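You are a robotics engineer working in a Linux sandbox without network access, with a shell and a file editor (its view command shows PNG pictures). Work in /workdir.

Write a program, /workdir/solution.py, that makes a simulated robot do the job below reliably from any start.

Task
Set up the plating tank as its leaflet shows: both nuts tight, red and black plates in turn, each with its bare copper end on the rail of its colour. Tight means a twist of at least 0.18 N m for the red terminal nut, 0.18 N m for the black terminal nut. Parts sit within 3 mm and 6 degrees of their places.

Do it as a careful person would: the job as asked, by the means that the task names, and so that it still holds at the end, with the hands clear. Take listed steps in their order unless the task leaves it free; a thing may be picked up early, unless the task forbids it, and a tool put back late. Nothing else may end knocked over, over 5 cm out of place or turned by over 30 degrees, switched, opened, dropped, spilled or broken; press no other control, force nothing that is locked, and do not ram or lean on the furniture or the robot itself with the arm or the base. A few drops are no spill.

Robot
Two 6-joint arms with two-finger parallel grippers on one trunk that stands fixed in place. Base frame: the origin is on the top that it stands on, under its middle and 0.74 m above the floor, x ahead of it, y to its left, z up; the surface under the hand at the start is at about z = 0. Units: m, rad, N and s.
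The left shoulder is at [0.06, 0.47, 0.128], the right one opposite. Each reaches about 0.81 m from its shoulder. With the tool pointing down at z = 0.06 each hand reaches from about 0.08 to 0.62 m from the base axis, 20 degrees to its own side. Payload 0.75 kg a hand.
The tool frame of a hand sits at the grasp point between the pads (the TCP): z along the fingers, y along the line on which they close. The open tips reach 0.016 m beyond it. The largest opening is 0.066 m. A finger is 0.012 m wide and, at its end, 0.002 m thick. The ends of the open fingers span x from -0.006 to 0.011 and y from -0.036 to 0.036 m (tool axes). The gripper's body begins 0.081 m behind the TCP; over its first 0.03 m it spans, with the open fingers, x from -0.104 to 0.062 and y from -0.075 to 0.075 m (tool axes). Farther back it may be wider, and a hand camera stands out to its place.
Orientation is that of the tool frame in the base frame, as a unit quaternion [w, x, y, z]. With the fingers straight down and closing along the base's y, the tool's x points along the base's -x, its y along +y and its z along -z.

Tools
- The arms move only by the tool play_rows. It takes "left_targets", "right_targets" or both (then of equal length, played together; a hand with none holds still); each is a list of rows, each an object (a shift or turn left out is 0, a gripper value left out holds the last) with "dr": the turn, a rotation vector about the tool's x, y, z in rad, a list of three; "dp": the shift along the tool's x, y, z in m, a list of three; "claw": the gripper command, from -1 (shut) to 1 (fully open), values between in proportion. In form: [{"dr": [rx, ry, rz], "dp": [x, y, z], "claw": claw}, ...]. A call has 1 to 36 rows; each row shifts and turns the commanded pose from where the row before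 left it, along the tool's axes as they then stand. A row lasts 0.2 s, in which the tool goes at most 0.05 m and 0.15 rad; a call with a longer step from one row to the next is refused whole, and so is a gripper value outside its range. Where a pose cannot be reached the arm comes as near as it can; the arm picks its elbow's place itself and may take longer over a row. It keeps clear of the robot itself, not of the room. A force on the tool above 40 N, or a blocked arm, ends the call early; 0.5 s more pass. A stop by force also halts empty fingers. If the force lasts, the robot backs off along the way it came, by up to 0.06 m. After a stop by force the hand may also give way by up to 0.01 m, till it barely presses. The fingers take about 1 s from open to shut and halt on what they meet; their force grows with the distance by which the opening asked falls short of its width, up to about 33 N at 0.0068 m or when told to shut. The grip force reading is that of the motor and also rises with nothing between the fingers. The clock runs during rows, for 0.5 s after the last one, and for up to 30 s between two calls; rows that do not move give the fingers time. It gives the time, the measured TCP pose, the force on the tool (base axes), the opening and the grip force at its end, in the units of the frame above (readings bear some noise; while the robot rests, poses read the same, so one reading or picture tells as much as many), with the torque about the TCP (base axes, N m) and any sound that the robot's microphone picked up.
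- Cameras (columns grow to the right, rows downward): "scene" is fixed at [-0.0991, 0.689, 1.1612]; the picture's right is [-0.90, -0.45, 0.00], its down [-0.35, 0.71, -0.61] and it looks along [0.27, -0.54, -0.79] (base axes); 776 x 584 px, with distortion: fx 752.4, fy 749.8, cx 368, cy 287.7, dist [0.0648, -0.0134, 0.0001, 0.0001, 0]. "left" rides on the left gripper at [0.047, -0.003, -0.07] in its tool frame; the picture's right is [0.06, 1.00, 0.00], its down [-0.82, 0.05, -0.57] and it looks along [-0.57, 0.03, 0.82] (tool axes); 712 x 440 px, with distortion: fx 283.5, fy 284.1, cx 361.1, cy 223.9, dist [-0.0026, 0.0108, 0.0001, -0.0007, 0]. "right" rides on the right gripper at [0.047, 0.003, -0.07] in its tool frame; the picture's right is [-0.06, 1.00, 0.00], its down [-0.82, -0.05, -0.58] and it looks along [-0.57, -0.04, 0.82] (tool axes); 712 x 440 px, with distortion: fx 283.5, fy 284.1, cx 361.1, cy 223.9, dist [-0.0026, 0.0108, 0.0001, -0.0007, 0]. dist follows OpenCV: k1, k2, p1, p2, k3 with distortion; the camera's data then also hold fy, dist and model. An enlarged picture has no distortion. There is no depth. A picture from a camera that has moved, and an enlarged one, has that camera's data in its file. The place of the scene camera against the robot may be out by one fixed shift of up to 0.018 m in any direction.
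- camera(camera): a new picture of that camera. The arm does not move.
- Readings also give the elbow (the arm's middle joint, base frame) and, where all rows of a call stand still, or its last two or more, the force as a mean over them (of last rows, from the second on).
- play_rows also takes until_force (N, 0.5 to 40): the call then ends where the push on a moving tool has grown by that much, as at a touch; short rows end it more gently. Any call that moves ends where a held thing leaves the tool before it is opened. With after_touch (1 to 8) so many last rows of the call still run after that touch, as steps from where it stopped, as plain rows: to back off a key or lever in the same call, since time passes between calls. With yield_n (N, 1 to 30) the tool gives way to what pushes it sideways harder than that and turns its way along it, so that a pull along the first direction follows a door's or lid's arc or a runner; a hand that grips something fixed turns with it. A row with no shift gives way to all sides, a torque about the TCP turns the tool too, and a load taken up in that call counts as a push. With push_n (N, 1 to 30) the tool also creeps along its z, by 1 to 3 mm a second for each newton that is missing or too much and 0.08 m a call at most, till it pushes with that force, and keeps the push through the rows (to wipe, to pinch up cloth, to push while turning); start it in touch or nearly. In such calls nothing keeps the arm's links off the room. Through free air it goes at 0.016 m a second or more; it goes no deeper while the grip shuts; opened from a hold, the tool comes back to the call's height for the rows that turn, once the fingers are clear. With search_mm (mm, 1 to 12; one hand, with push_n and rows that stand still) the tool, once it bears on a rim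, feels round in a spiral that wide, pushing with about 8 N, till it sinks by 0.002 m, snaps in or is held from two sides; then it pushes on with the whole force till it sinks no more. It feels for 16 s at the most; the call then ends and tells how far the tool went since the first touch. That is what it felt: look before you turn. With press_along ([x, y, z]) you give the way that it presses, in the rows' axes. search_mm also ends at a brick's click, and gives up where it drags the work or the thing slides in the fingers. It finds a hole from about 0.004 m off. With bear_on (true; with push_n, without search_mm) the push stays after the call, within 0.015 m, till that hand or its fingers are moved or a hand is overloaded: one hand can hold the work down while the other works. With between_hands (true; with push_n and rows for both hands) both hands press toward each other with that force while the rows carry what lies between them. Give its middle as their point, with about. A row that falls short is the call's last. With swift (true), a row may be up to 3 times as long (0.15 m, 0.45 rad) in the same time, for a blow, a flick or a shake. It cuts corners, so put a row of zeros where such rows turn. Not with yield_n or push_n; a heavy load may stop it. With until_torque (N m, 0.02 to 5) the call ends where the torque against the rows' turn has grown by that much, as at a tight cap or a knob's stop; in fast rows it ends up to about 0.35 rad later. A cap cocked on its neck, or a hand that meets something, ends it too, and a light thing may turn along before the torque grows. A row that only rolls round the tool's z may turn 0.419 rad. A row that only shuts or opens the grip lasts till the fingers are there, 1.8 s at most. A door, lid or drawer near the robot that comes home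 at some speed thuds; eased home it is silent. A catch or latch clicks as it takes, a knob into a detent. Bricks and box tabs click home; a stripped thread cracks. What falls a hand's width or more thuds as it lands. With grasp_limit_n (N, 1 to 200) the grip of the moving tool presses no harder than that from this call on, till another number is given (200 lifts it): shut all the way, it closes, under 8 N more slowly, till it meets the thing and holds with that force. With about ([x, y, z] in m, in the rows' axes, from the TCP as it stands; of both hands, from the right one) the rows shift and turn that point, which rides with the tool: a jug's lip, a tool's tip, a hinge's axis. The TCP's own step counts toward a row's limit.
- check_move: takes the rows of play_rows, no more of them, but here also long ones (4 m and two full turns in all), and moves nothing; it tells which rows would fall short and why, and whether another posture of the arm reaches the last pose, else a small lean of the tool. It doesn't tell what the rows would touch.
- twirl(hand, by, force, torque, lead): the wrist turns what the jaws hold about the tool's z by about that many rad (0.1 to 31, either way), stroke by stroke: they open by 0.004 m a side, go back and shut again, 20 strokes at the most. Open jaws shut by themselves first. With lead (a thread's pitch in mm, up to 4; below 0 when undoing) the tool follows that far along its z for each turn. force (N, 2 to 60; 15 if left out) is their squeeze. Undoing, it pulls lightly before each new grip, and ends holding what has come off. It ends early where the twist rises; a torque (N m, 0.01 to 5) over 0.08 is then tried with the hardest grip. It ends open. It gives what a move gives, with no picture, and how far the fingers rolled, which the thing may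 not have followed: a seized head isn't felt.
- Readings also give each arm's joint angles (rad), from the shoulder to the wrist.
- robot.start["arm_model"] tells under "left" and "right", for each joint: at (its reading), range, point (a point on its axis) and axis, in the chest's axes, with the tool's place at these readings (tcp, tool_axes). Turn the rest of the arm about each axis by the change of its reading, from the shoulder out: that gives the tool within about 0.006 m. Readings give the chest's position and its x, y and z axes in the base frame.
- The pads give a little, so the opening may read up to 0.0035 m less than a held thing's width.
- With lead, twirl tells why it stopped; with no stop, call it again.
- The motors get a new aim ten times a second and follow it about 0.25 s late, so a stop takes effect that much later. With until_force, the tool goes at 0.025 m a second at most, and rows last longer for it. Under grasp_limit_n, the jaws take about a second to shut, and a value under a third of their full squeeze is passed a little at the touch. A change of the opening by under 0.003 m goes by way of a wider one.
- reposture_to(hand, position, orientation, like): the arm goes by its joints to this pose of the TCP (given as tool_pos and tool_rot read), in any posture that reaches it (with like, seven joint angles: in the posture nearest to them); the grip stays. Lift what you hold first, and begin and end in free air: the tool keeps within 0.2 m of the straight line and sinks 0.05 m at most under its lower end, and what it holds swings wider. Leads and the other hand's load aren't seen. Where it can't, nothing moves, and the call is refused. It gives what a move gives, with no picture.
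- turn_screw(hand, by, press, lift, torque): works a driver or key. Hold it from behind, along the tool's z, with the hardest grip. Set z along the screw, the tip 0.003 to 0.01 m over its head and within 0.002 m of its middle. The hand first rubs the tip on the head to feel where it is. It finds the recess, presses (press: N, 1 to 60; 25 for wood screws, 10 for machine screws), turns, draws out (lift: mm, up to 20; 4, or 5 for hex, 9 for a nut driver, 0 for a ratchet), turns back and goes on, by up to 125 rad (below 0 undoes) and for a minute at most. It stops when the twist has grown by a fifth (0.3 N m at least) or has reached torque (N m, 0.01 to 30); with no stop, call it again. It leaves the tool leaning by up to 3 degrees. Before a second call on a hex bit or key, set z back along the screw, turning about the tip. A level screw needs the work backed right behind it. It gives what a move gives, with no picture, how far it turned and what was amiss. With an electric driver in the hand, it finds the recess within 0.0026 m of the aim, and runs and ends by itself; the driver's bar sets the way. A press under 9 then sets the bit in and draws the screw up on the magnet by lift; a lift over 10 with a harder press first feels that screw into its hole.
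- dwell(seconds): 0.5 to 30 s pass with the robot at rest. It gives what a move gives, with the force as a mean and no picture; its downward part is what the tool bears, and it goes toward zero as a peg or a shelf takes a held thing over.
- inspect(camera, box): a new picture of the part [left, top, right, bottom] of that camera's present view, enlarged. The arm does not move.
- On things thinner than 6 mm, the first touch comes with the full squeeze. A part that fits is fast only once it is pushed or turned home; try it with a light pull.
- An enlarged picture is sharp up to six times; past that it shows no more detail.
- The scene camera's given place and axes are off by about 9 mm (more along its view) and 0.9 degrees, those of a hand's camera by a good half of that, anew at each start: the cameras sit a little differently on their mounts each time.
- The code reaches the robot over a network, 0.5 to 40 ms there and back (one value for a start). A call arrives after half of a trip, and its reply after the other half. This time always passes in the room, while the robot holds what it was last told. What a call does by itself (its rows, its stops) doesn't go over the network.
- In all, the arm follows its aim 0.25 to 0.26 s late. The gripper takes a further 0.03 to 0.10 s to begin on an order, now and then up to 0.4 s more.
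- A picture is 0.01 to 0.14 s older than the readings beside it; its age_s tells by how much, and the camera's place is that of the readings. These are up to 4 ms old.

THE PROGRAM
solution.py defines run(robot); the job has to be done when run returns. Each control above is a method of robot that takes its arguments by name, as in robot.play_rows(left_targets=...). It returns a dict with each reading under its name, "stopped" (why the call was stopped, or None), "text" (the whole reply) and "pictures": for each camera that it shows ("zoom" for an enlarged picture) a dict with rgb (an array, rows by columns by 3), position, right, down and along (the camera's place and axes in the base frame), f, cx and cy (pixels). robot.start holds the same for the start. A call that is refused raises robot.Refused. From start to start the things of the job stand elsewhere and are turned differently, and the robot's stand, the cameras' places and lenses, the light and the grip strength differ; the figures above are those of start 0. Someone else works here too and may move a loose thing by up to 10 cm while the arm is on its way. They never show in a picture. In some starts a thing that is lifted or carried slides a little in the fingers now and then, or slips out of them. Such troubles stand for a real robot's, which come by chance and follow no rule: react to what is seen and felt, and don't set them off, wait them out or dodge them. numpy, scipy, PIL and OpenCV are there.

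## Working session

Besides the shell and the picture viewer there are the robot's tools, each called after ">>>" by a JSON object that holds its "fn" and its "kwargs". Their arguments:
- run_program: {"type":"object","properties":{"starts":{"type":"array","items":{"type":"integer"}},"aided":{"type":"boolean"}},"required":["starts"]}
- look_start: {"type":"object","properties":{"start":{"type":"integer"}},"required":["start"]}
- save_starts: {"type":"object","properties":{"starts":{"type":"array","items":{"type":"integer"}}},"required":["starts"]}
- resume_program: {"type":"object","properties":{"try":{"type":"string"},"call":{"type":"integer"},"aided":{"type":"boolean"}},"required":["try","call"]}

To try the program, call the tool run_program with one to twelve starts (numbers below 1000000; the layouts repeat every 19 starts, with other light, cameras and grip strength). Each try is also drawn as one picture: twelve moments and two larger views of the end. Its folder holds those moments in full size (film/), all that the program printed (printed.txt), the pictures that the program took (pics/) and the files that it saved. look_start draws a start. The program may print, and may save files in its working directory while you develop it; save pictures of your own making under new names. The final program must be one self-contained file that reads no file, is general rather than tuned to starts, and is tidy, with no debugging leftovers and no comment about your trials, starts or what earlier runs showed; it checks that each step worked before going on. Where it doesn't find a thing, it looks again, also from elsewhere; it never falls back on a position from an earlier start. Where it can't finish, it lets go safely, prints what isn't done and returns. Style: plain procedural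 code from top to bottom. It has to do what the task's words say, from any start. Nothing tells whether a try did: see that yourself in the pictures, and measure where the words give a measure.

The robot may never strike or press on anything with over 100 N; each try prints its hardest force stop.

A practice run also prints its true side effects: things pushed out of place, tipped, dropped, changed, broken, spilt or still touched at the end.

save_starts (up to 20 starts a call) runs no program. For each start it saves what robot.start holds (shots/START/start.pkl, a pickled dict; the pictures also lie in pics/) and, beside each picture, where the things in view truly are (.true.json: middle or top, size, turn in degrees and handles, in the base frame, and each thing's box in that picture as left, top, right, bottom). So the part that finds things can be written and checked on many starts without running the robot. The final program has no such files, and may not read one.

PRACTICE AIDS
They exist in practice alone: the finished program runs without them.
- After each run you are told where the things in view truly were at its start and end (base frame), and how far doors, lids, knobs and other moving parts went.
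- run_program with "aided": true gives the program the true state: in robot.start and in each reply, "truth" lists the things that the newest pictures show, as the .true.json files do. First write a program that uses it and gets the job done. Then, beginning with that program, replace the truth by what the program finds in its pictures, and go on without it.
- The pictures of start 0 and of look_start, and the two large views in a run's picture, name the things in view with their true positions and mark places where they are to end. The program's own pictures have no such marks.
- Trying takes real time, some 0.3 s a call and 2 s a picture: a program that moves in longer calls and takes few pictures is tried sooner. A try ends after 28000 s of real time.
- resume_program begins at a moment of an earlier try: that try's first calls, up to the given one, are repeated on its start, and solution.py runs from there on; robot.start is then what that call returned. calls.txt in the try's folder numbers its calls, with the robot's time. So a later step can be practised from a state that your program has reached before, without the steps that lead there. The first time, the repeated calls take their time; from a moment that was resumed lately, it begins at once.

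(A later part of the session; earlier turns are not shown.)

>>> {"fn": "run_program", "kwargs": {"starts": [256,257,258,259,260,261,262,263,264,265,266,267]}}

```text
start 256: the program ran to its end; ended at 2456 s after 1336 calls; force stops 0; side effects: none; picture: runs/048_start256/film.png
truly, at the start (base frame, m): plating tank middle [0.362, 0.05, 0.054], turned 105.0 degrees; air sparger middle [0.319, 0.317, 0.069], turned 0.0 degrees; red bus rail middle [0.381, 0.492, 0.007], turned 11.0 degrees; black bus rail middle [0.388, 0.409, 0.023], turned 164.0 degrees; anode plate middle [0.24, -0.14, 0.062], turned -85.0 degrees; cathode plate middle [0.251, -0.268, 0.062], turned -85.0 degrees; anode plate middle [0.242, -0.172, 0.062], turned -85.0 degrees; cathode plate middle [0.254, -0.299, 0.062], turned -85.0 degrees; anode plate middle [0.245, -0.204, 0.062], turned -85.0 degrees; cathode plate middle [0.257, -0.331, 0.062], turned -85.0 degrees; anode plate middle [0.248, -0.236, 0.062], turned -85.0 degrees; immersion heater middle [0.395, 0.245, 0.053], turned -90.0 degrees; stem thermometer middle [0.34, 0.245, 0.053], turned -90.0 degrees; reference probe middle [0.29, 0.245, 0.053], turned -90.0 degrees; red terminal nut middle [0.492, 0.068, 0.009], turned 36.0 degrees; black terminal nut middle [0.213, 0.158, 0.009], turned 29.0 degrees
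truly, at the end (base frame, m): plating tank middle [0.356, 0.068, 0.054], turned 99.0 degrees; air sparger middle [0.356, 0.066, 0.077], turned 100.0 degrees; red bus rail middle [0.307, 0.06, 0.103], turned -81.0 degrees; black bus rail middle [0.405, 0.076, 0.103], turned -81.0 degrees; anode plate middle [0.36, 0.045, 0.081], turned 99.0 degrees; cathode plate middle [0.237, -0.262, 0.062], turned -78.0 degrees; anode plate middle [0.369, -0.002, 0.081], turned 99.0 degrees; cathode plate middle [0.244, -0.294, 0.062], turned -78.0 degrees; anode plate middle [0.353, 0.092, 0.081], turned 99.0 degrees; cathode plate middle [0.251, -0.325, 0.062], turned -78.0 degrees; anode plate middle [0.109, -0.039, 0.051], turned 89.0 degrees; immersion heater middle [0.395, 0.245, 0.053], turned -90.0 degrees; stem thermometer middle [0.34, 0.245, 0.053], turned -90.0 degrees; reference probe middle [0.29, 0.245, 0.053], turned -90.0 degrees; red terminal nut middle [0.29, 0.163, 0.109], turned -20.0 degrees; black terminal nut middle [0.389, 0.179, 0.109], turned 89.0 degrees
Trouble: the tank is not where it was.
Trouble: the red plate 2 has slid in the fingers.
Trouble: the red plate 2 has slid in the fingers.
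Trouble: the red plate 2 has slid in the fingers.
Trouble: the red plate 2 has slid in the fingers.
Trouble: the red plate 4 is not where it was.
Trouble: the red plate 4 is not where it was.
The red plate 4 is not to be seen.
The red plate 4 is not to be seen.
The red plate 4 is not to be seen.
Trouble: the red plate 4 is not where it was.
The red plate 4 is not to be seen.
Not done: red plate 4, black plate 1, black plate 2, black plate 3, heater, probe, thermometer.

start 257: the program ran to its end; ended at 410 s after 134 calls; force stops 0; side effects: none; picture: runs/048_start257/film.png
truly, at the start (base frame, m): plating tank middle [0.3, -0.058, 0.054], turned -160.0 degrees; air sparger middle [0.319, 0.217, 0.069], turned 0.0 degrees; red bus rail middle [0.392, 0.328, 0.023], turned 173.0 degrees; black bus rail middle [0.33, 0.391, 0.007], turned 176.0 degrees; anode plate middle [0.318, -0.244, 0.062], turned -89.0 degrees; cathode plate middle [0.32, -0.372, 0.062], turned -89.0 degrees; anode plate middle [0.318, -0.276, 0.062], turned -89.0 degrees; cathode plate middle [0.321, -0.404, 0.062], turned -89.0 degrees; anode plate middle [0.319, -0.308, 0.062], turned -89.0 degrees; cathode plate middle [0.321, -0.436, 0.062], turned -89.0 degrees; anode plate middle [0.319, -0.34, 0.062], turned -89.0 degrees; immersion heater middle [0.395, 0.145, 0.053], turned -90.0 degrees; stem thermometer middle [0.34, 0.145, 0.053], turned -90.0 degrees; reference probe middle [0.29, 0.145, 0.053], turned -90.0 degrees; red terminal nut middle [0.473, 0.038, 0.009], turned -89.0 degrees; black terminal nut middle [0.171, 0.103, 0.009], turned -15.0 degrees
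truly, at the end (base frame, m): plating tank middle [0.3, -0.058, 0.054], turned -160.0 degrees; air sparger middle [0.319, 0.217, 0.069], turned 0.0 degrees; red bus rail middle [0.392, 0.328, 0.023], turned 173.0 degrees; black bus rail middle [0.33, 0.391, 0.007], turned 176.0 degrees; anode plate middle [0.318, -0.244, 0.062], turned -89.0 degrees; cathode plate middle [0.32, -0.372, 0.062], turned -89.0 degrees; anode plate middle [0.318, -0.276, 0.062], turned -89.0 degrees; cathode plate middle [0.321, -0.404, 0.062], turned -89.0 degrees; anode plate middle [0.319, -0.308, 0.062], turned -89.0 degrees; cathode plate middle [0.321, -0.436, 0.062], turned -89.0 degrees; anode plate middle [0.319, -0.34, 0.062], turned -89.0 degrees; immersion heater middle [0.395, 0.145, 0.053], turned -90.0 degrees; stem thermometer middle [0.34, 0.145, 0.053], turned -90.0 degrees; reference probe middle [0.29, 0.145, 0.053], turned -90.0 degrees; red terminal nut middle [0.473, 0.038, 0.009], turned -89.0 degrees; black terminal nut middle [0.171, 0.103, 0.009], turned -15.0 degrees
Trouble: the right camera does not show its fingers.
The tank is not to be seen.
Trouble: the right camera does not show its fingers.
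The tank is not to be seen.
Trouble: the right camera does not show its fingers.
The tank is not to be seen.
Trouble: the right camera does not show its fingers.
The tank is not to be seen.
Trouble: the right camera does not show its fingers.
The tank is not to be seen.
Not done: red plate 1, red plate 2, red plate 3, red plate 4, black plate 1, black plate 2, black plate 3, sparger, red rail, black rail, heater, probe, thermometer, red nut, black nut.

start 258: the program ran to its end; ended at 1634 s after 1228 calls; force stops 0; side effects: none; picture: runs/048_start258/film.png
truly, at the start (base frame, m): plating tank middle [0.244, 0.0, 0.054], turned -82.0 degrees; air sparger middle [0.265, 0.27, 0.069], turned -1.0 degrees; red bus rail middle [0.317, 0.483, 0.011], turned 81.0 degrees; black bus rail middle [0.431, 0.335, 0.017], turned 0.0 degrees; anode plate middle [0.272, -0.184, 0.062], turned -100.0 degrees; cathode plate middle [0.25, -0.31, 0.062], turned -100.0 degrees; anode plate middle [0.267, -0.216, 0.062], turned -100.0 degrees; cathode plate middle [0.245, -0.342, 0.062], turned -100.0 degrees; anode plate middle [0.261, -0.247, 0.062], turned -100.0 degrees; cathode plate middle [0.239, -0.373, 0.062], turned -100.0 degrees; anode plate middle [0.256, -0.279, 0.062], turned -100.0 degrees; immersion heater middle [0.34, 0.196, 0.053], turned -91.0 degrees; stem thermometer middle [0.285, 0.197, 0.053], turned -91.0 degrees; reference probe middle [0.235, 0.198, 0.053], turned -91.0 degrees; red terminal nut middle [0.462, 0.283, 0.013], turned 89.0 degrees; black terminal nut middle [0.391, -0.141, 0.009], turned -124.0 degrees
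truly, at the end (base frame, m): plating tank middle [0.241, -0.004, 0.054], turned -83.0 degrees; air sparger middle [0.241, -0.003, 0.077], turned -83.0 degrees; red bus rail middle [0.291, 0.001, 0.103], turned 97.0 degrees; black bus rail middle [0.191, -0.011, 0.103], turned -83.0 degrees; anode plate middle [0.233, 0.067, 0.081], turned -83.0 degrees; cathode plate middle [0.235, 0.044, 0.081], turned 97.0 degrees; anode plate middle [0.239, 0.02, 0.081], turned -83.0 degrees; cathode plate middle [0.246, -0.052, 0.081], turned 97.0 degrees; anode plate middle [0.243, -0.029, 0.081], turned -83.0 degrees; cathode plate middle [0.241, -0.004, 0.081], turned 97.0 degrees; anode plate middle [0.249, -0.076, 0.081], turned -83.0 degrees; immersion heater middle [0.228, 0.102, 0.081], turned 1.0 degrees; stem thermometer middle [0.236, -0.113, 0.081], turned -82.0 degrees; reference probe middle [0.272, -0.108, 0.081], turned 171.0 degrees; red terminal nut middle [0.303, -0.102, 0.109], turned -176.0 degrees; black terminal nut middle [0.204, -0.113, 0.109], turned 89.0 degrees
The tank is set up.

start 259: the program ran to its end; ended at 1533 s after 1142 calls; force stops 0; side effects: none; picture: runs/048_start259/film.png
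truly, at the start (base frame, m): plating tank middle [0.264, -0.03, 0.054], turned -91.0 degrees; air sparger middle [0.269, 0.217, 0.069], turned 0.0 degrees; red bus rail middle [0.268, 0.413, 0.012], turned -116.0 degrees; black bus rail middle [0.305, 0.287, 0.023], turned 0.0 degrees; anode plate middle [0.31, -0.245, 0.062], turned -97.0 degrees; cathode plate middle [0.295, -0.372, 0.062], turned -97.0 degrees; anode plate middle [0.307, -0.277, 0.062], turned -97.0 degrees; cathode plate middle [0.292, -0.404, 0.062], turned -97.0 degrees; anode plate middle [0.303, -0.309, 0.062], turned -97.0 degrees; cathode plate middle [0.288, -0.436, 0.062], turned -97.0 degrees; anode plate middle [0.299, -0.34, 0.062], turned -97.0 degrees; immersion heater middle [0.345, 0.145, 0.053], turned -90.0 degrees; stem thermometer middle [0.29, 0.145, 0.053], turned -90.0 degrees; reference probe middle [0.24, 0.145, 0.053], turned -90.0 degrees; red terminal nut middle [0.469, 0.274, 0.009], turned -125.0 degrees; black terminal nut middle [0.146, -0.02, 0.009], turned -13.0 degrees
truly, at the end (base frame, m): plating tank middle [0.263, -0.032, 0.054], turned -92.0 degrees; air sparger middle [0.263, -0.031, 0.077], turned -92.0 degrees; red bus rail middle [0.312, -0.034, 0.103], turned -92.0 degrees; black bus rail middle [0.213, -0.03, 0.103], turned 88.0 degrees; anode plate middle [0.265, 0.041, 0.081], turned -92.0 degrees; cathode plate middle [0.264, 0.016, 0.081], turned 88.0 degrees; anode plate middle [0.264, -0.007, 0.081], turned -92.0 degrees; cathode plate middle [0.261, -0.079, 0.081], turned 88.0 degrees; anode plate middle [0.259, -0.103, 0.081], turned -92.0 degrees; cathode plate middle [0.263, -0.031, 0.081], turned 88.0 degrees; anode plate middle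 [0.262, -0.056, 0.081], turned -92.0 degrees; immersion heater middle [0.266, 0.075, 0.081], turned -17.0 degrees; stem thermometer middle [0.24, -0.138, 0.081], turned -106.0 degrees; reference probe middle [0.277, -0.139, 0.081], turned -159.0 degrees; red terminal nut middle [0.309, -0.138, 0.109], turned -17.0 degrees; black terminal nut middle [0.209, -0.134, 0.109], turned 109.0 degrees
The tank is set up.

start 260: the program ran to its end; ended at 1582 s after 1222 calls; force stops 0; side effects: none; picture: runs/048_start260/film.png
truly, at the start (base frame, m): plating tank middle [0.352, -0.048, 0.054], turned 163.0 degrees; air sparger middle [0.319, 0.217, 0.069], turned 0.0 degrees; red bus rail middle [0.304, 0.329, 0.023], turned -12.0 degrees; black bus rail middle [0.307, 0.413, 0.007], turned -165.0 degrees; anode plate middle [0.347, -0.24, 0.062], turned -120.0 degrees; cathode plate middle [0.283, -0.351, 0.062], turned -120.0 degrees; anode plate middle [0.331, -0.268, 0.062], turned -120.0 degrees; cathode plate middle [0.267, -0.379, 0.062], turned -120.0 degrees; anode plate middle [0.315, -0.296, 0.062], turned -120.0 degrees; cathode plate middle [0.251, -0.407, 0.062], turned -120.0 degrees; anode plate middle [0.299, -0.324, 0.062], turned -120.0 degrees; immersion heater middle [0.395, 0.145, 0.053], turned -90.0 degrees; stem thermometer middle [0.34, 0.145, 0.053], turned -90.0 degrees; reference probe middle [0.29, 0.145, 0.053], turned -90.0 degrees; red terminal nut middle [0.55, 0.251, 0.009], turned 179.0 degrees; hanger rack middle [0.299, -0.324, 0.045], turned -120.0 degrees
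truly, at the end (base frame, m): plating tank middle [0.352, -0.048, 0.054], turned 163.0 degrees; air sparger middle [0.352, -0.048, 0.077], turned 163.0 degrees; red bus rail middle [0.338, -0.096, 0.103], turned 163.0 degrees; black bus rail middle [0.367, -0.001, 0.103], turned -17.0 degrees; anode plate middle [0.421, -0.07, 0.081], turned 163.0 degrees; cathode plate middle [0.399, -0.062, 0.081], turned -17.0 degrees; anode plate middle [0.283, -0.029, 0.081], turned 163.0 degrees; cathode plate middle [0.353, -0.048, 0.081], turned -17.0 degrees; anode plate middle [0.33, -0.041, 0.081], turned 163.0 degrees; cathode plate middle [0.306, -0.034, 0.081], turned -17.0 degrees; anode plate middle [0.376, -0.054, 0.081], turned 163.0 degrees; immersion heater middle [0.455, -0.079, 0.081], turned -174.0 degrees; stem thermometer middle [0.255, 0.0, 0.081], turned -19.0 degrees; reference probe middle [0.245, -0.035, 0.081], turned 41.0 degrees; red terminal nut middle [0.238, -0.066, 0.109], turned -60.0 degrees; black terminal nut middle [0.267, 0.03, 0.109], turned 132.0 degrees
Trouble: the sparger has slid in the fingers.
Trouble: the sparger has slid in the fingers.
The tank is set up.

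start 261: the program ran to its end; ended at 2241 s after 1275 calls; force stops 0; side effects: none; picture: runs/048_start261/film.png
truly, at the start (base frame, m): plating tank middle [0.26, 0.008, 0.054], turned -154.0 degrees; air sparger middle [0.269, 0.267, 0.069], turned 0.0 degrees; red bus rail middle [0.295, 0.456, 0.007], turned -13.0 degrees; black bus rail middle [0.305, 0.337, 0.023], turned 0.0 degrees; anode plate middle [0.27, -0.187, 0.062], turned -84.0 degrees; cathode plate middle [0.284, -0.314, 0.062], turned -84.0 degrees; anode plate middle [0.273, -0.219, 0.062], turned -84.0 degrees; cathode plate middle [0.288, -0.346, 0.062], turned -84.0 degrees; anode plate middle [0.277, -0.25, 0.062], turned -84.0 degrees; cathode plate middle [0.291, -0.378, 0.062], turned -84.0 degrees; anode plate middle [0.28, -0.282, 0.062], turned -84.0 degrees; immersion heater middle [0.345, 0.195, 0.053], turned -90.0 degrees; stem thermometer middle [0.29, 0.195, 0.053], turned -90.0 degrees; reference probe middle [0.24, 0.195, 0.053], turned -90.0 degrees; red terminal nut middle [0.459, 0.288, 0.011], turned 118.0 degrees; black terminal nut middle [0.304, 0.153, 0.009], turned -174.0 degrees
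truly, at the end (base frame, m): plating tank middle [0.259, 0.006, 0.054], turned -154.0 degrees; air sparger middle [0.261, 0.006, 0.077], turned -154.0 degrees; red bus rail middle [0.282, -0.039, 0.103], turned 26.0 degrees; black bus rail middle [0.237, 0.051, 0.103], turned -154.0 degrees; anode plate middle [0.422, -0.452, 0.003], turned -2.0 degrees; cathode plate middle [0.284, -0.314, 0.062], turned -83.0 degrees; anode plate middle [0.324, 0.039, 0.081], turned -153.0 degrees; cathode plate middle [0.288, -0.346, 0.062], turned -83.0 degrees; anode plate middle [0.28, 0.017, 0.081], turned -154.0 degrees; cathode plate middle [0.291, -0.377, 0.062], turned -83.0 degrees; anode plate middle [0.238, -0.005, 0.081], turned -153.0 degrees; immersion heater middle [0.345, 0.195, 0.053], turned -90.0 degrees; stem thermometer middle [0.29, 0.195, 0.053], turned -90.0 degrees; reference probe middle [0.24, 0.195, 0.053], turned -90.0 degrees; red terminal nut middle [0.189, -0.085, 0.109], turned 177.0 degrees; black terminal nut middle [0.144, 0.004, 0.109], turned -38.0 degrees
Trouble: no arm can bring the black nut to its place.
Trouble: no arm can bring the black nut to its place.
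Trouble: the red plate 3 has slid in the fingers.
Trouble: the red plate 3 has slid in the fingers.
Trouble: the red plate 3 has slid in the fingers.
Trouble: the red plate 3 does not go in.
Trouble: no arm can bring the red plate 3 to its place.
Trouble: no arm can bring the red plate 3 to its place.
Trouble: no arm can bring the red plate 3 to its place.
Trouble: no arm can bring the red plate 3 to its place.
Trouble: no arm can bring the red plate 3 to its place.
Trouble: no arm can bring the red plate 3 to its place.
Trouble: no arm can bring the red plate 3 to its place.
Not done: red plate 3, black plate 1, black plate 2, black plate 3, heater, probe, thermometer.

start 262: the program ran to its end; ended at 1607 s after 1243 calls; force stops 0; side effects: none; picture: runs/048_start262/film.png
truly, at the start (base frame, m): plating tank middle [0.314, 0.002, 0.054], turned -164.0 degrees; air sparger middle [0.233, 0.254, 0.069], turned -1.0 degrees; red bus rail middle [0.483, 0.345, 0.016], turned 16.0 degrees; black bus rail middle [0.334, 0.466, 0.007], turned -160.0 degrees; anode plate middle [0.381, -0.171, 0.062], turned -102.0 degrees; cathode plate middle [0.355, -0.296, 0.062], turned -102.0 degrees; anode plate middle [0.374, -0.202, 0.062], turned -102.0 degrees; cathode plate middle [0.348, -0.328, 0.062], turned -102.0 degrees; anode plate middle [0.368, -0.234, 0.062], turned -102.0 degrees; cathode plate middle [0.342, -0.359, 0.062], turned -102.0 degrees; anode plate middle [0.361, -0.265, 0.062], turned -102.0 degrees; immersion heater middle [0.392, 0.18, 0.053], turned -88.0 degrees; stem thermometer middle [0.337, 0.179, 0.053], turned -88.0 degrees; reference probe middle [0.287, 0.177, 0.053], turned -88.0 degrees; red terminal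 nut middle [0.513, 0.237, 0.009], turned 127.0 degrees; black terminal nut middle [0.486, 0.056, 0.009], turned -91.0 degrees
truly, at the end (base frame, m): plating tank middle [0.314, 0.0, 0.054], turned -163.0 degrees; air sparger middle [0.314, 0.001, 0.077], turned -163.0 degrees; red bus rail middle [0.328, -0.048, 0.103], turned -163.0 degrees; black bus rail middle [0.3, 0.048, 0.103], turned 17.0 degrees; anode plate middle [0.245, -0.021, 0.081], turned -163.0 degrees; cathode plate middle [0.36, 0.013, 0.081], turned 17.0 degrees; anode plate middle [0.291, -0.009, 0.081], turned -163.0 degrees; cathode plate middle [0.314, 0.0, 0.081], turned 17.0 degrees; anode plate middle [0.383, 0.02, 0.081], turned -163.0 degrees; cathode plate middle [0.268, -0.014, 0.081], turned 17.0 degrees; anode plate middle [0.336, 0.007, 0.081], turned -163.0 degrees; immersion heater middle [0.416, 0.03, 0.081], turned 78.0 degrees; stem thermometer middle [0.206, -0.014, 0.081], turned -13.0 degrees; reference probe middle [0.216, -0.049, 0.081], turned -178.0 degrees; red terminal nut middle [0.228, -0.078, 0.109], turned 115.0 degrees; black terminal nut middle [0.2, 0.018, 0.109], turned 171.0 degrees
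The tank is set up.

start 263: the program ran to its end; ended at 188 s after 64 calls; force stops 0; side effects: none; picture: runs/048_start263/film.png
truly, at the start (base frame, m): plating tank middle [0.244, -0.101, 0.054], turned -167.0 degrees; air sparger middle [0.264, 0.213, 0.069], turned 0.0 degrees; red bus rail middle [0.358, 0.417, 0.007], turned 153.0 degrees; black bus rail middle [0.3, 0.283, 0.023], turned 0.0 degrees; anode plate middle [0.27, -0.234, 0.062], turned -88.0 degrees; cathode plate middle [0.274, -0.362, 0.062], turned -88.0 degrees; anode plate middle [0.271, -0.266, 0.062], turned -88.0 degrees; cathode plate middle [0.276, -0.394, 0.062], turned -88.0 degrees; anode plate middle [0.272, -0.298, 0.062], turned -88.0 degrees; cathode plate middle [0.277, -0.426, 0.062], turned -88.0 degrees; anode plate middle [0.273, -0.33, 0.062], turned -88.0 degrees; immersion heater middle [0.34, 0.14, 0.053], turned -90.0 degrees; stem thermometer middle [0.285, 0.141, 0.053], turned -90.0 degrees; reference probe middle [0.235, 0.141, 0.053], turned -90.0 degrees; red terminal nut middle [0.345, 0.068, 0.009], turned 78.0 degrees; black terminal nut middle [0.165, 0.023, 0.009], turned -93.0 degrees
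truly, at the end (base frame, m): plating tank middle [0.244, -0.101, 0.054], turned -167.0 degrees; air sparger middle [0.264, 0.213, 0.069], turned 0.0 degrees; red bus rail middle [0.358, 0.417, 0.007], turned 153.0 degrees; black bus rail middle [0.3, 0.283, 0.023], turned 0.0 degrees; anode plate middle [0.27, -0.234, 0.062], turned -88.0 degrees; cathode plate middle [0.274, -0.362, 0.062], turned -88.0 degrees; anode plate middle [0.271, -0.266, 0.062], turned -88.0 degrees; cathode plate middle [0.276, -0.394, 0.062], turned -88.0 degrees; anode plate middle [0.272, -0.298, 0.062], turned -88.0 degrees; cathode plate middle [0.277, -0.426, 0.062], turned -88.0 degrees; anode plate middle [0.273, -0.33, 0.062], turned -88.0 degrees; immersion heater middle [0.34, 0.14, 0.053], turned -90.0 degrees; stem thermometer middle [0.285, 0.141, 0.053], turned -90.0 degrees; reference probe middle [0.235, 0.141, 0.053], turned -90.0 degrees; red terminal nut middle [0.345, 0.068, 0.009], turned 78.0 degrees; hanger rack middle [0.273, -0.33, 0.045], turned -88.0 degrees
Trouble: the left camera does not show its fingers.
The tank is not to be seen.
Trouble: the left camera does not show its fingers.
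The tank is not to be seen.
Trouble: the left camera does not show its fingers.
The tank is not to be seen.
Trouble: the left camera does not show its fingers.
The tank is not to be seen.
Trouble: the left camera does not show its fingers.
The tank is not to be seen.
Not done: red plate 1, red plate 2, red plate 3, red plate 4, black plate 1, black plate 2, black plate 3, sparger, red rail, black rail, heater, probe, thermometer, red nut, black nut.

start 264: the program ran to its end; ended at 1817 s after 1328 calls; force stops 0; side effects: none; picture: runs/048_start264/film.png
truly, at the start (base frame, m): plating tank middle [0.326, -0.108, 0.054], turned 178.0 degrees; air sparger middle [0.319, 0.167, 0.069], turned 0.0 degrees; red bus rail middle [0.33, 0.377, 0.007], turned -1.0 degrees; black bus rail middle [0.353, 0.323, 0.007], turned -174.0 degrees; anode plate middle [0.343, -0.29, 0.062], turned -88.0 degrees; cathode plate middle [0.348, -0.418, 0.062], turned -88.0 degrees; anode plate middle [0.344, -0.322, 0.062], turned -88.0 degrees; cathode plate middle [0.349, -0.45, 0.062], turned -88.0 degrees; anode plate middle [0.345, -0.354, 0.062], turned -88.0 degrees; cathode plate middle [0.35, -0.482, 0.062], turned -88.0 degrees; anode plate middle [0.346, -0.386, 0.062], turned -88.0 degrees; immersion heater middle [0.395, 0.095, 0.053], turned -90.0 degrees; stem thermometer middle [0.34, 0.095, 0.053], turned -90.0 degrees; reference probe middle [0.29, 0.095, 0.053], turned -90.0 degrees; red terminal nut middle [0.221, 0.083, 0.017], turned 101.0 degrees; black terminal nut middle [0.491, 0.183, 0.017], turned 77.0 degrees
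truly, at the end (base frame, m): plating tank middle [0.327, -0.11, 0.054], turned 178.0 degrees; air sparger middle [0.328, -0.111, 0.077], turned 178.0 degrees; red bus rail middle [0.325, -0.16, 0.103], turned -2.0 degrees; black bus rail middle [0.328, -0.06, 0.103], turned -2.0 degrees; anode plate middle [0.255, -0.108, 0.081], turned 178.0 degrees; cathode plate middle [0.278, -0.109, 0.081], turned -2.0 degrees; anode plate middle [0.399, -0.112, 0.081], turned 178.0 degrees; cathode plate middle [0.326, -0.11, 0.081], turned -2.0 degrees; anode plate middle [0.303, -0.109, 0.081], turned 178.0 degrees; cathode plate middle [0.375, -0.112, 0.081], turned -2.0 degrees; anode plate middle [0.351, -0.11, 0.081], turned 178.0 degrees; immersion heater middle [0.434, -0.113, 0.081], turned -170.0 degrees; stem thermometer middle [0.22, -0.089, 0.081], turned -17.0 degrees; reference probe middle [0.22, -0.125, 0.081], turned 101.0 degrees; red terminal nut middle [0.222, -0.157, 0.109], turned -62.0 degrees; black terminal nut middle [0.224, -0.057, 0.109], turned -84.0 degrees
Trouble: the sparger is not where it was.
Trouble: the sparger has slid in the fingers.
Trouble: the red nut has slid in the fingers.
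Trouble: the black plate 2 has slid in the fingers.
Trouble: the black plate 2 has slid in the fingers.
Trouble: the black plate 1 has slid in the fingers.
The tank is set up.

start 265: the program ran to its end; ended at 1750 s after 1274 calls; force stops 0; side effects: none; picture: runs/048_start265/film.png
truly, at the start (base frame, m): plating tank middle [0.294, -0.12, 0.054], turned 178.0 degrees; air sparger middle [0.314, 0.173, 0.069], turned -1.0 degrees; red bus rail middle [0.351, 0.289, 0.023], turned -1.0 degrees; black bus rail middle [0.284, -0.021, 0.007], turned 2.0 degrees; anode plate middle [0.259, -0.313, 0.062], turned -55.0 degrees; cathode plate middle [0.332, -0.418, 0.062], turned -55.0 degrees; anode plate middle [0.277, -0.339, 0.062], turned -55.0 degrees; cathode plate middle [0.35, -0.444, 0.062], turned -55.0 degrees; anode plate middle [0.296, -0.365, 0.062], turned -55.0 degrees; cathode plate middle [0.369, -0.47, 0.062], turned -55.0 degrees; anode plate middle [0.314, -0.391, 0.062], turned -55.0 degrees; immersion heater middle [0.389, 0.101, 0.053], turned -91.0 degrees; stem thermometer middle [0.334, 0.101, 0.053], turned -91.0 degrees; reference probe middle [0.284, 0.102, 0.053], turned -91.0 degrees; red terminal nut middle [0.514, 0.158, 0.009], turned -173.0 degrees; black terminal nut middle [0.453, 0.145, 0.017], turned -167.0 degrees
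truly, at the end (base frame, m): plating tank middle [0.293, -0.115, 0.054], turned 176.0 degrees; air sparger middle [0.293, -0.116, 0.077], turned 176.0 degrees; red bus rail middle [0.29, -0.165, 0.103], turned -4.0 degrees; black bus rail middle [0.297, -0.065, 0.103], turned 176.0 degrees; anode plate middle [0.222, -0.11, 0.081], turned 176.0 degrees; cathode plate middle [0.294, -0.115, 0.081], turned -4.0 degrees; anode plate middle [0.318, -0.117, 0.081], turned 176.0 degrees; cathode plate middle [0.341, -0.119, 0.081], turned -4.0 degrees; anode plate middle [0.27, -0.113, 0.081], turned 176.0 degrees; cathode plate middle [0.245, -0.112, 0.081], turned -4.0 degrees; anode plate middle [0.366, -0.12, 0.081], turned 176.0 degrees; immersion heater middle [0.4, -0.124, 0.081], turned -170.0 degrees; stem thermometer middle [0.188, -0.09, 0.081], turned -52.0 degrees; reference probe middle [0.186, -0.125, 0.081], turned 129.0 degrees; red terminal nut middle [0.186, -0.157, 0.109], turned 127.0 degrees; black terminal nut middle [0.193, -0.058, 0.109], turned -110.0 degrees
Trouble: the red rail has slipped out of the fingers.
Trouble: the left arm was stopped (stopped in row 2 (left hand): the held thing left the tool; the commanded pose is now the measured one).
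The tank is set up.

start 266: the program ran to its end; ended at 1630 s after 1259 calls; force stops 0; side effects: none; picture: runs/048_start266/film.png
truly, at the start (base frame, m): plating tank middle [0.268, -0.053, 0.054], turned -153.0 degrees; air sparger middle [0.319, 0.217, 0.069], turned 0.0 degrees; red bus rail middle [0.369, 0.367, 0.016], turned -159.0 degrees; black bus rail middle [0.355, 0.287, 0.023], turned 0.0 degrees; anode plate middle [0.365, -0.237, 0.062], turned -114.0 degrees; cathode plate middle [0.312, -0.354, 0.062], turned -114.0 degrees; anode plate middle [0.351, -0.266, 0.062], turned -114.0 degrees; cathode plate middle [0.299, -0.383, 0.062], turned -114.0 degrees; anode plate middle [0.338, -0.295, 0.062], turned -114.0 degrees; cathode plate middle [0.286, -0.412, 0.062], turned -114.0 degrees; anode plate middle [0.325, -0.325, 0.062], turned -114.0 degrees; immersion heater middle [0.395, 0.145, 0.053], turned -90.0 degrees; stem thermometer middle [0.34, 0.145, 0.053], turned -90.0 degrees; reference probe middle [0.29, 0.145, 0.053], turned -90.0 degrees; red terminal nut middle [0.468, 0.112, 0.009], turned 66.0 degrees; black terminal nut middle [0.53, 0.209, 0.009], turned -104.0 degrees
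truly, at the end (base frame, m): plating tank middle [0.267, -0.053, 0.054], turned -155.0 degrees; air sparger middle [0.268, -0.05, 0.077], turned -155.0 degrees; red bus rail middle [0.288, -0.097, 0.103], turned 25.0 degrees; black bus rail middle [0.246, -0.008, 0.103], turned 25.0 degrees; anode plate middle [0.333, -0.021, 0.081], turned -155.0 degrees; cathode plate middle [0.267, -0.052, 0.081], turned 25.0 degrees; anode plate middle [0.289, -0.042, 0.081], turned -155.0 degrees; cathode plate middle [0.31, -0.031, 0.081], turned 25.0 degrees; anode plate middle [0.246, -0.063, 0.081], turned -155.0 degrees; cathode plate middle [0.224, -0.072, 0.081], turned 25.0 degrees; anode plate middle [0.202, -0.083, 0.081], turned -155.0 degrees; immersion heater middle [0.363, -0.007, 0.081], turned 51.0 degrees; stem thermometer middle [0.163, -0.081, 0.081], turned 45.0 degrees; reference probe middle [0.178, -0.115, 0.081], turned 135.0 degrees; red terminal nut middle [0.194, -0.142, 0.109], turned 39.0 degrees; black terminal nut middle [0.152, -0.052, 0.109], turned -143.0 degrees
Trouble: the black plate 1 has slid in the fingers.
The tank is set up.

start 267: the program ran to its end; ended at 1698 s after 1294 calls; force stops 0; side effects: none; picture: runs/048_start267/film.png
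truly, at the start (base frame, m): plating tank middle [0.339, -0.001, 0.054], turned 115.0 degrees; air sparger middle [0.269, 0.267, 0.069], turned 0.0 degrees; red bus rail middle [0.377, 0.441, 0.007], turned -164.0 degrees; black bus rail middle [0.305, 0.337, 0.023], turned 0.0 degrees; anode plate middle [0.275, -0.188, 0.062], turned -96.0 degrees; cathode plate middle [0.262, -0.316, 0.062], turned -96.0 degrees; anode plate middle [0.272, -0.22, 0.062], turned -96.0 degrees; cathode plate middle [0.259, -0.348, 0.062], turned -96.0 degrees; anode plate middle [0.269, -0.252, 0.062], turned -96.0 degrees; cathode plate middle [0.256, -0.379, 0.062], turned -96.0 degrees; anode plate middle [0.265, -0.284, 0.062], turned -96.0 degrees; immersion heater middle [0.345, 0.195, 0.053], turned -90.0 degrees; stem thermometer middle [0.29, 0.195, 0.053], turned -90.0 degrees; reference probe middle [0.24, 0.195, 0.053], turned -90.0 degrees; red terminal nut middle [0.223, 0.396, 0.017], turned 147.0 degrees; black terminal nut middle [0.484, 0.358, 0.009], turned 95.0 degrees
truly, at the end (base frame, m): plating tank middle [0.339, 0.0, 0.054], turned 115.0 degrees; air sparger middle [0.339, -0.001, 0.077], turned 115.0 degrees; red bus rail middle [0.293, -0.021, 0.103], turned -65.0 degrees; black bus rail middle [0.384, 0.021, 0.103], turned 115.0 degrees; anode plate middle [0.33, 0.022, 0.081], turned 115.0 degrees; cathode plate middle [0.319, 0.043, 0.081], turned -65.0 degrees; anode plate middle [0.309, 0.066, 0.081], turned 115.0 degrees; cathode plate middle [0.339, 0.0, 0.081], turned -65.0 degrees; anode plate middle [0.369, -0.066, 0.081], turned 115.0 degrees; cathode plate middle [0.358, -0.044, 0.081], turned -65.0 degrees; anode plate middle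 [0.349, -0.022, 0.081], turned 115.0 degrees; immersion heater middle [0.383, -0.097, 0.081], turned -31.0 degrees; stem thermometer middle [0.311, 0.104, 0.081], turned 36.0 degrees; reference probe middle [0.278, 0.089, 0.081], turned -4.0 degrees; red terminal nut middle [0.25, 0.074, 0.109], turned 10.0 degrees; black terminal nut middle [0.341, 0.116, 0.109], turned -92.0 degrees
Trouble: the sparger is not where it was.
The tank is set up.
```

```bash
cd /workdir; ls; wc -l src/*; ls runs | tail -14; cat runs/048_start257/printed.txt | head -30; ls runs/048_start257/pics | head -30
```

```text
__pycache__
ba.py
dev.py
e1.py
e13.py
e14.py
e15.py
e16.py
e17.py
e18.py
e19.py
e2.py
e20.py
e3.py
e4.py
e5.py
e6.py
ed.py
exp_base.py
exp_kin.py
fin.py
final.py
final_v1.py
final_v2.py
keep208
kin0.py
kin_test.py
lg.sh
mk.sh
mod0.py
mont.py
off.py
pics
plot.py
pm.py
runs
shots
solution.py
src
src_ctx10
src_ctx11
src_ctx12
src_ctx13
src_ctx13b
src_ctx13c
src_ctx3
src_ctx5
src_ctx6
src_ctx7
src_ctx8
src_ctx9
start0
survey
sv.py
t1.py
t10.py
t11.py
t12.py
t13.py
t14.py
t15.py
t16.py
t17.py
t18.py
t19.py
t2.py
t20.py
t21.py
t22.py
t23.py
t24.py
t25.py
t26.py
t27.py
t28.py
t29.py
t3.py
t30.py
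t31.py
t32.py
t33.py
t34.py
t35.py
t36.py
t37.py
t38.py
t39.py
t4.py
t40.py
t41.py
t42.py
t43.py
t44.py
t45.py
t46.py
t47.py
t48.py
t49.py
t5.py
t50.py
t51.py
t52.py
t53.py
t54.py
t55.py
t56.py
t57.py
t58.py
t59.py
t6.py
t60.py
t61.py
t62.py
t63.py
t7.py
t8.py
t9.py
v
vis0.py
z_dev.py
z_drop.py
z_e10.py
z_e11.py
z_e12.py
z_e13.py
z_e14.py
z_e15.py
z_e16.py
z_e17.py
z_e18.py
z_e19.py
z_e20.py
z_e21.py
z_e7.py
z_e8.py
z_e8b.py
z_e9.py
z_res.py
   95 src/a_head.py
  168 src/b_shapes.py
   57 src/c_kin.py
  268 src/d_vision.py
  217 src/e_find.py
  166 src/g_setup.py
  243 src/h_move.py
   86 src/i_look.py
  172 src/j_plan.py
  216 src/k_steps.py
  130 src/l_nuts.py
  149 src/m_job.py
 1967 total
047_start253
047_start255
048_start256
048_start257
048_start258
048_start259
048_start260
048_start261
048_start262
048_start263
048_start264
048_start265
048_start266
048_start267
Trouble: the right camera does not show its fingers.
The tank is not to be seen.
Trouble: the right camera does not show its fingers.
The tank is not to be seen.
Trouble: the right camera does not show its fingers.
The tank is not to be seen.
Trouble: the right camera does not show its fingers.
The tank is not to be seen.
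Trouble: the right camera does not show its fingers.
The tank is not to be seen.
Not done: red plate 1, red plate 2, red plate 3, red plate 4, black plate 1, black plate 2, black plate 3, sparger, red rail, black rail, heater, probe, thermometer, red nut, black nut.
000_left.json
000_left.png
000_right.json
000_right.png
000_scene.json
000_scene.png
010_zoom.json
010_zoom.png
012_zoom.json
012_zoom.png
015_zoom.json
015_zoom.png
020_zoom.json
020_zoom.png
023_zoom.json
023_zoom.png
030_zoom.json
030_zoom.png
033_zoom.json
033_zoom.png
035_zoom.json
035_zoom.png
040_zoom.json
040_zoom.png
047_zoom.json
047_zoom.png
050_zoom.json
050_zoom.png
052_zoom.json
052_zoom.png
```

```bash
cd /workdir; cat src/e_find.py
```

```text
# ---------------------------------------------------------------- finding things

# The plates' rack and the probes' holder (mm): how far they go on past the last part, half their width, their height.
STANDS = {'plate': (22, 52, 80), 'probe': (24, 18, 45)}
CELL = 5 * MM
CELLS = np.stack(np.meshgrid(np.arange(0, 0.66, CELL), np.arange(-0.6, 0.6, CELL), 0.0, indexing='ij'), -1)[:, :, 0]


def climb(view, shape, start, covariance, rounds=(1, 0.6, 0.3, 0.15), count=150):
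    """Shifts and turns a pose at random, within a covariance, toward a better mark score."""
    root, best, top = np.linalg.cholesky(covariance), start, 0
    for scale in rounds:
        steps = world.random.standard_normal((count, 6)) @ root.T * scale
        steps[0] = 0
        turn = np.cross(np.eye(3), steps[:, None, 3:])
        rotations = best[:3, :3] @ (np.eye(3) + turn + turn @ turn / 2)
        scores = mark_scores(view, shape.marks, rotations, apply(best, steps[:, :3]))
        best, top = best @ twist(steps[scores.argmax()]), scores.max()
    return best, top


def measure(view, thing, tries=0):
    """Fits a thing near where it is expected; tries adds wider searches within its uncertainty."""
    shape = view.fingers if thing is None else thing.model
    expected, jacobian, covariance = expect(view, thing)
    others = [] if thing is None else scenery(view, thing)
    best = fit_shape(view, shape, expected, expected, covariance, others)
    shown = best.shown
    for count in range(tries):
        if best.quality > 0.9:
            break
        if shape.marks and count % 2:
            start, reaches = climb(view, shape, expected, covariance, count=400)[0], (14, 9, 5, 3, 3)
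        else:
            start = expected @ twist(np.linalg.cholesky(covariance) @ world.random.standard_normal(6) * (count > 0))
            reaches = (25, 18, 12, 8, 5, 3, 3) if thing else (60, 40, 25, 14, 9, 5, 3)
        fit = fit_shape(view, shape, start, expected, covariance, others, reaches)
        if merit(fit) > 1.03 * merit(best):
            best = fit
    best.jacobian, best.covariance, best.shown = jacobian, covariance, shown
    return best


def merit(fit):
    return fit.quality * fit.support * (fit.surprise < 30)


def credible(fit, thing):
    return fit.quality > thing.least_quality and fit.seen > thing.least_seen and fit.surprise < 30


def own_colour(view, thing, placed):
    """How well a picture shows a thing's chief colour where a pose in the camera's frame puts it; 0.4 out of view."""
    return mark_scores(view, thing.shape.marks[:1], placed[:3, :3], placed[:3, 3])


def misled(view, thing, fit):
    """Whether a poor fit has caught on the wrong edges: the thing's colour is missing, or it lies farther along."""
    if not thing.grasps or thing.hand or fit.quality > 0.8 or (thing.seated and thing.kind == 'probe'):
        return False
    shifts = np.arange(-100, 101, 4) * MM
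    scores = mark_scores(view, thing.shape.marks, fit.placed[:3, :3], apply(fit.placed, shifts[:, None] * [1, 0, 0]))
    gain = scores.max() / scores[abs(shifts) < 5 * MM].max()
    return (own_colour(view, thing, fit.placed) < 0.2
            or (thing.kind in ('sparger', 'rail') and gain > 1.8 + 1.2 * thing.seated + 0.3 * thing.failures))


def track(view, thing, tries=0, least_quality=0):
    """Updates a thing from a picture if it shows there as expected."""
    fit = measure(view, thing, tries)
    DEBUG_IF(fit.seen) and DEBUG("track", thing.name, view.arm.name, fit.quality, fit.seen, fit.surprise, (fit.delta*1000).round(), (np.sqrt(np.diag(fit.covariance))*1000).round())
    found = credible(fit, thing) and fit.quality > least_quality and not misled(view, thing, fit)
    if found:
        absorb(fit, fit.jacobian, fit.covariance)
    return found


def calibrate_eye(views):
    """Finds a camera's place on the hand, and its colour balance, from the fingers, which are dark in all pictures."""
    arm, view = views[0].arm, changed(views[0], image=np.max([view.image for view in views], axis=0), maps={})
    fit = measure(view, None, tries=25)
    if fit.quality < 0.75:
        raise Trouble(f'the {arm.name} camera does not show its fingers')
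    absorb(fit, fit.jacobian, fit.covariance)
    inside = cv2.erode((colour_map(view, COLOUR['black']) < 0).astype('u1'), np.ones((15, 15))) > 0
    gains = FINGER_RGB / np.median(cv2.blur(np.mean([view.image for view in views], axis=0), (5, 5))[inside], axis=0)
    gains /= gains.mean()
    DEBUG('gains', gains * 100)
    arm.gains = arm.gains * gains
    for view in views:
        view.image *= gains


def guesses(view, thing, rest):
    """Poses (score, base frame) in a rest at which the thing's marks match a picture."""
    shape, camera = thing.shape, camera_pose(view)
    colour, anchor = shape.marks[0][0], rest.rotation @ shape.marks[0][1][0]
    height = rest.level + rest.height + anchor[2]
    step = max(2, round(thing.grain * view.f / (camera[2, 3] - height)))
    uv = np.argwhere(colour_map(view, colour)[::step, ::step] > 0.35)[:, ::-1] * step
    rays = np.c_[(uv - view.centre) / view.f, np.ones(len(uv))]
    sight = rays @ camera[:3, :3].T
    depth = (height - camera[2, 3]) / np.minimum(sight[:, 2], -1e-6)
    spots = camera[:3, 3] + sight * depth[:, None]
    keep = (spots[:, 0] > -0.02) & (spots[:, 0] < 0.72) & (abs(spots[:, 1]) < 0.8) & (depth > 0)
    if rest.level:
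        keep &= (abs(apply(inv(world.tank.pose), spots)[:, :2]) < [0.135, 0.07]).all(1)
    stands = [(stand, inv(camera) @ there) for kind, stand, there in world.stands if kind != thing.kind]
    for other, there in scenery(view, thing) + stands:
        other_depth, hit = first_hits(other, there, rays)
        keep &= (hit < 0) | (other_depth > depth + (3 if rest.level else 12) * MM)
    spots = world.random.permutation(spots[keep])[:4000]
    if not len(spots):
        return []
    turns = np.array([rot_z(yaw * DEG) for yaw in rest.yaws])
    to_camera = inv(camera)
    rotations = to_camera[:3, :3] @ turns @ rest.rotation
    scores = np.vstack([mark_scores(view, shape.marks, rotations, apply(to_camera, part[:, None] - turns @ anchor))
                        for part in np.array_split(spots, 1 + len(spots) * len(turns) // 20000)])
    found = []
    while len(found) < 8 and scores.max() > 0.06:
        spot, yaw = np.unravel_index(scores.argmax(), scores.shape)
        found.append((scores.max(), pose(spots[spot] - turns[yaw] @ anchor, turns[yaw] @ rest.rotation)))
        alike = turns[:, :, 0] @ turns[yaw, :, 0] > np.cos(25 * DEG)
        scores[np.ix_(norm(spots - spots[spot], axis=1) < 12 * MM, alike)] = 0
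    return found


def upright_doubt(matrix, shift_mm, turn_deg):
    """The covariance of a pose from its standard deviations along and about the axes of its parent frame."""
    to_thing = adjoint(pose(rotation=matrix[:3, :3].T))
    return to_thing @ spread(shift_mm, turn_deg) @ to_thing.T


def rest_covariance(rest):
    turns = np.r_[np.ones(2) * rest.tilt_doubt, 8]
    return upright_doubt(pose(rotation=rest.rotation), [15, 15, rest.height_doubt], turns)


def detect(views, thing, rests):
    """Searches pictures for a thing in any of these rests and starts its estimate at the best match."""
    thing.pose, thing.hand, thing.seated, candidates, best = None, None, False, [], None
    for view in views:
        to_camera = inv(camera_pose(view))
        for rest in rests:
            for score, matrix in guesses(view, thing, rest):
                doubt = spread(2, 1) + rest_covariance(rest) / 4
                start, score = climb(view, thing.shape, to_camera @ matrix, doubt)
                candidates.append((score, view, rest, matrix, start))
    candidates.sort(key=lambda candidate: -candidate[0])
    for score, view, rest, matrix, start in candidates[:60]:
        if best and best[0] > 0.9 * score ** 0.3:
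            break
        set_pose(thing, matrix, rest_covariance(rest))
        expected, jacobian, covariance = expect(view, thing)
        fit = fit_shape(view, thing.model, start, expected, covariance, scenery(view, thing))
        worth = fit.snug * rest.odds * score ** 0.3 * min(1, fit.seen / thing.least_seen / 2)
        if thing.kind == 'probe' and len(rest.yaws) > 1:
            # Only the steel stem tells which way a probe lies.
            worth *= fit.support / (1.6 * fit.seen + 1e-9)
        DEBUG('cand', thing.name, score, tilt_of(matrix)/DEG, fit.snug, fit.quality, fit.seen, getattr(fit,'surprise',0), matrix[:3, 3])
        spot = (camera_pose(view) @ fit.placed)[:3, 3]
        taken = any(other is not thing and other.kind == thing.kind and norm(world_pose(other)[:3, 3] - spot) < 10 * MM
                    for other in known_things())
        if credible(fit, thing) and not taken and worth > (best[0] if best else 0.42 if thing.kind == 'nut' else 0.25):
            best = worth, view, rest, matrix, fit, jacobian, covariance
    thing.pose = None
    if best is None:
        return False
    worth, view, rest, matrix, fit, jacobian, covariance = best
    set_pose(thing, matrix, rest_covariance(rest))
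    absorb(fit, jacobian, covariance)
    DEBUG('found', thing.name, worth, fit.quality, fit.seen)
    for other in views:
        if other is not view and thing.grasps:
            track(other, thing, tries=2)
    return True


def note_stands(kind):
    """Puts a box where the upright things of a kind stand in a row: the plates' rack or the probes' holder."""
    spots = np.array([thing.pose[:3, 3] for thing in world.things if thing.kind == kind and thing.pose is not None
                      and not thing.seated and thing.hand is None and tilt_of(thing.pose) < 15 * DEG])
    if len(spots) == sum(thing.kind == kind for thing in world.things):
        half_length, half_width, height = STANDS[kind]
        middle = spots.mean(0) * [1, 1, 0]
        along = np.linalg.svd((spots - middle)[:, :2])[2][0]
        reach = (spots - middle)[:, :2] @ along / MM
        shape = make_shape([('white', box(reach.min() - half_length, reach.max() + half_length, -half_width, half_width,
                                          0, height))])
        world.stands = [stand for stand in world.stands if stand[0] != kind]
        world.stands.append((kind, shape, pose(middle, rot_z(np.arctan2(along[1], along[0])))))


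def find_things(views):
    """Searches pictures for all things whose places are not known; one that was lifted may lie on or in the tank."""
    for thing in world.things:
        rests = [rest for rest in thing.rests if not rest.fallen or thing.failures or thing.origin is not None]
        if thing.origin is not None:
            rests += [changed(rest, level=level, odds=0.9 * rest.odds) for rest in rests for level in (RIM, TANK_FLOOR)]
        if thing.pose is None and detect(views, thing, rests) and thing.kind in STANDS:
            note_stands(thing.kind)


def map_table(views):
    """Marks the cells of the table that have its own colour in at least one picture."""
    world.bare = np.zeros(CELLS.shape[:2], bool)
    for arm in world.arms:
        tints = []
        for view in (view for view in views if view.arm is arm):
            uv = pixels(view, apply(inv(camera_pose(view)), CELLS)).astype('f4')
            level = np.log(cv2.remap(cv2.blur(view.image, (3, 3)), uv, None, cv2.INTER_LINEAR) + 8)
            shown = cv2.remap(colour_map(view, COLOUR['white']) + 1, uv, None, cv2.INTER_NEAREST) > 0.5
            tints.append(np.where(shown, level[..., 0] - level[..., 2], np.nan))
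        world.bare |= (abs(np.array(tints) - np.nanpercentile(tints, 30)) < 0.09).any(0)
```

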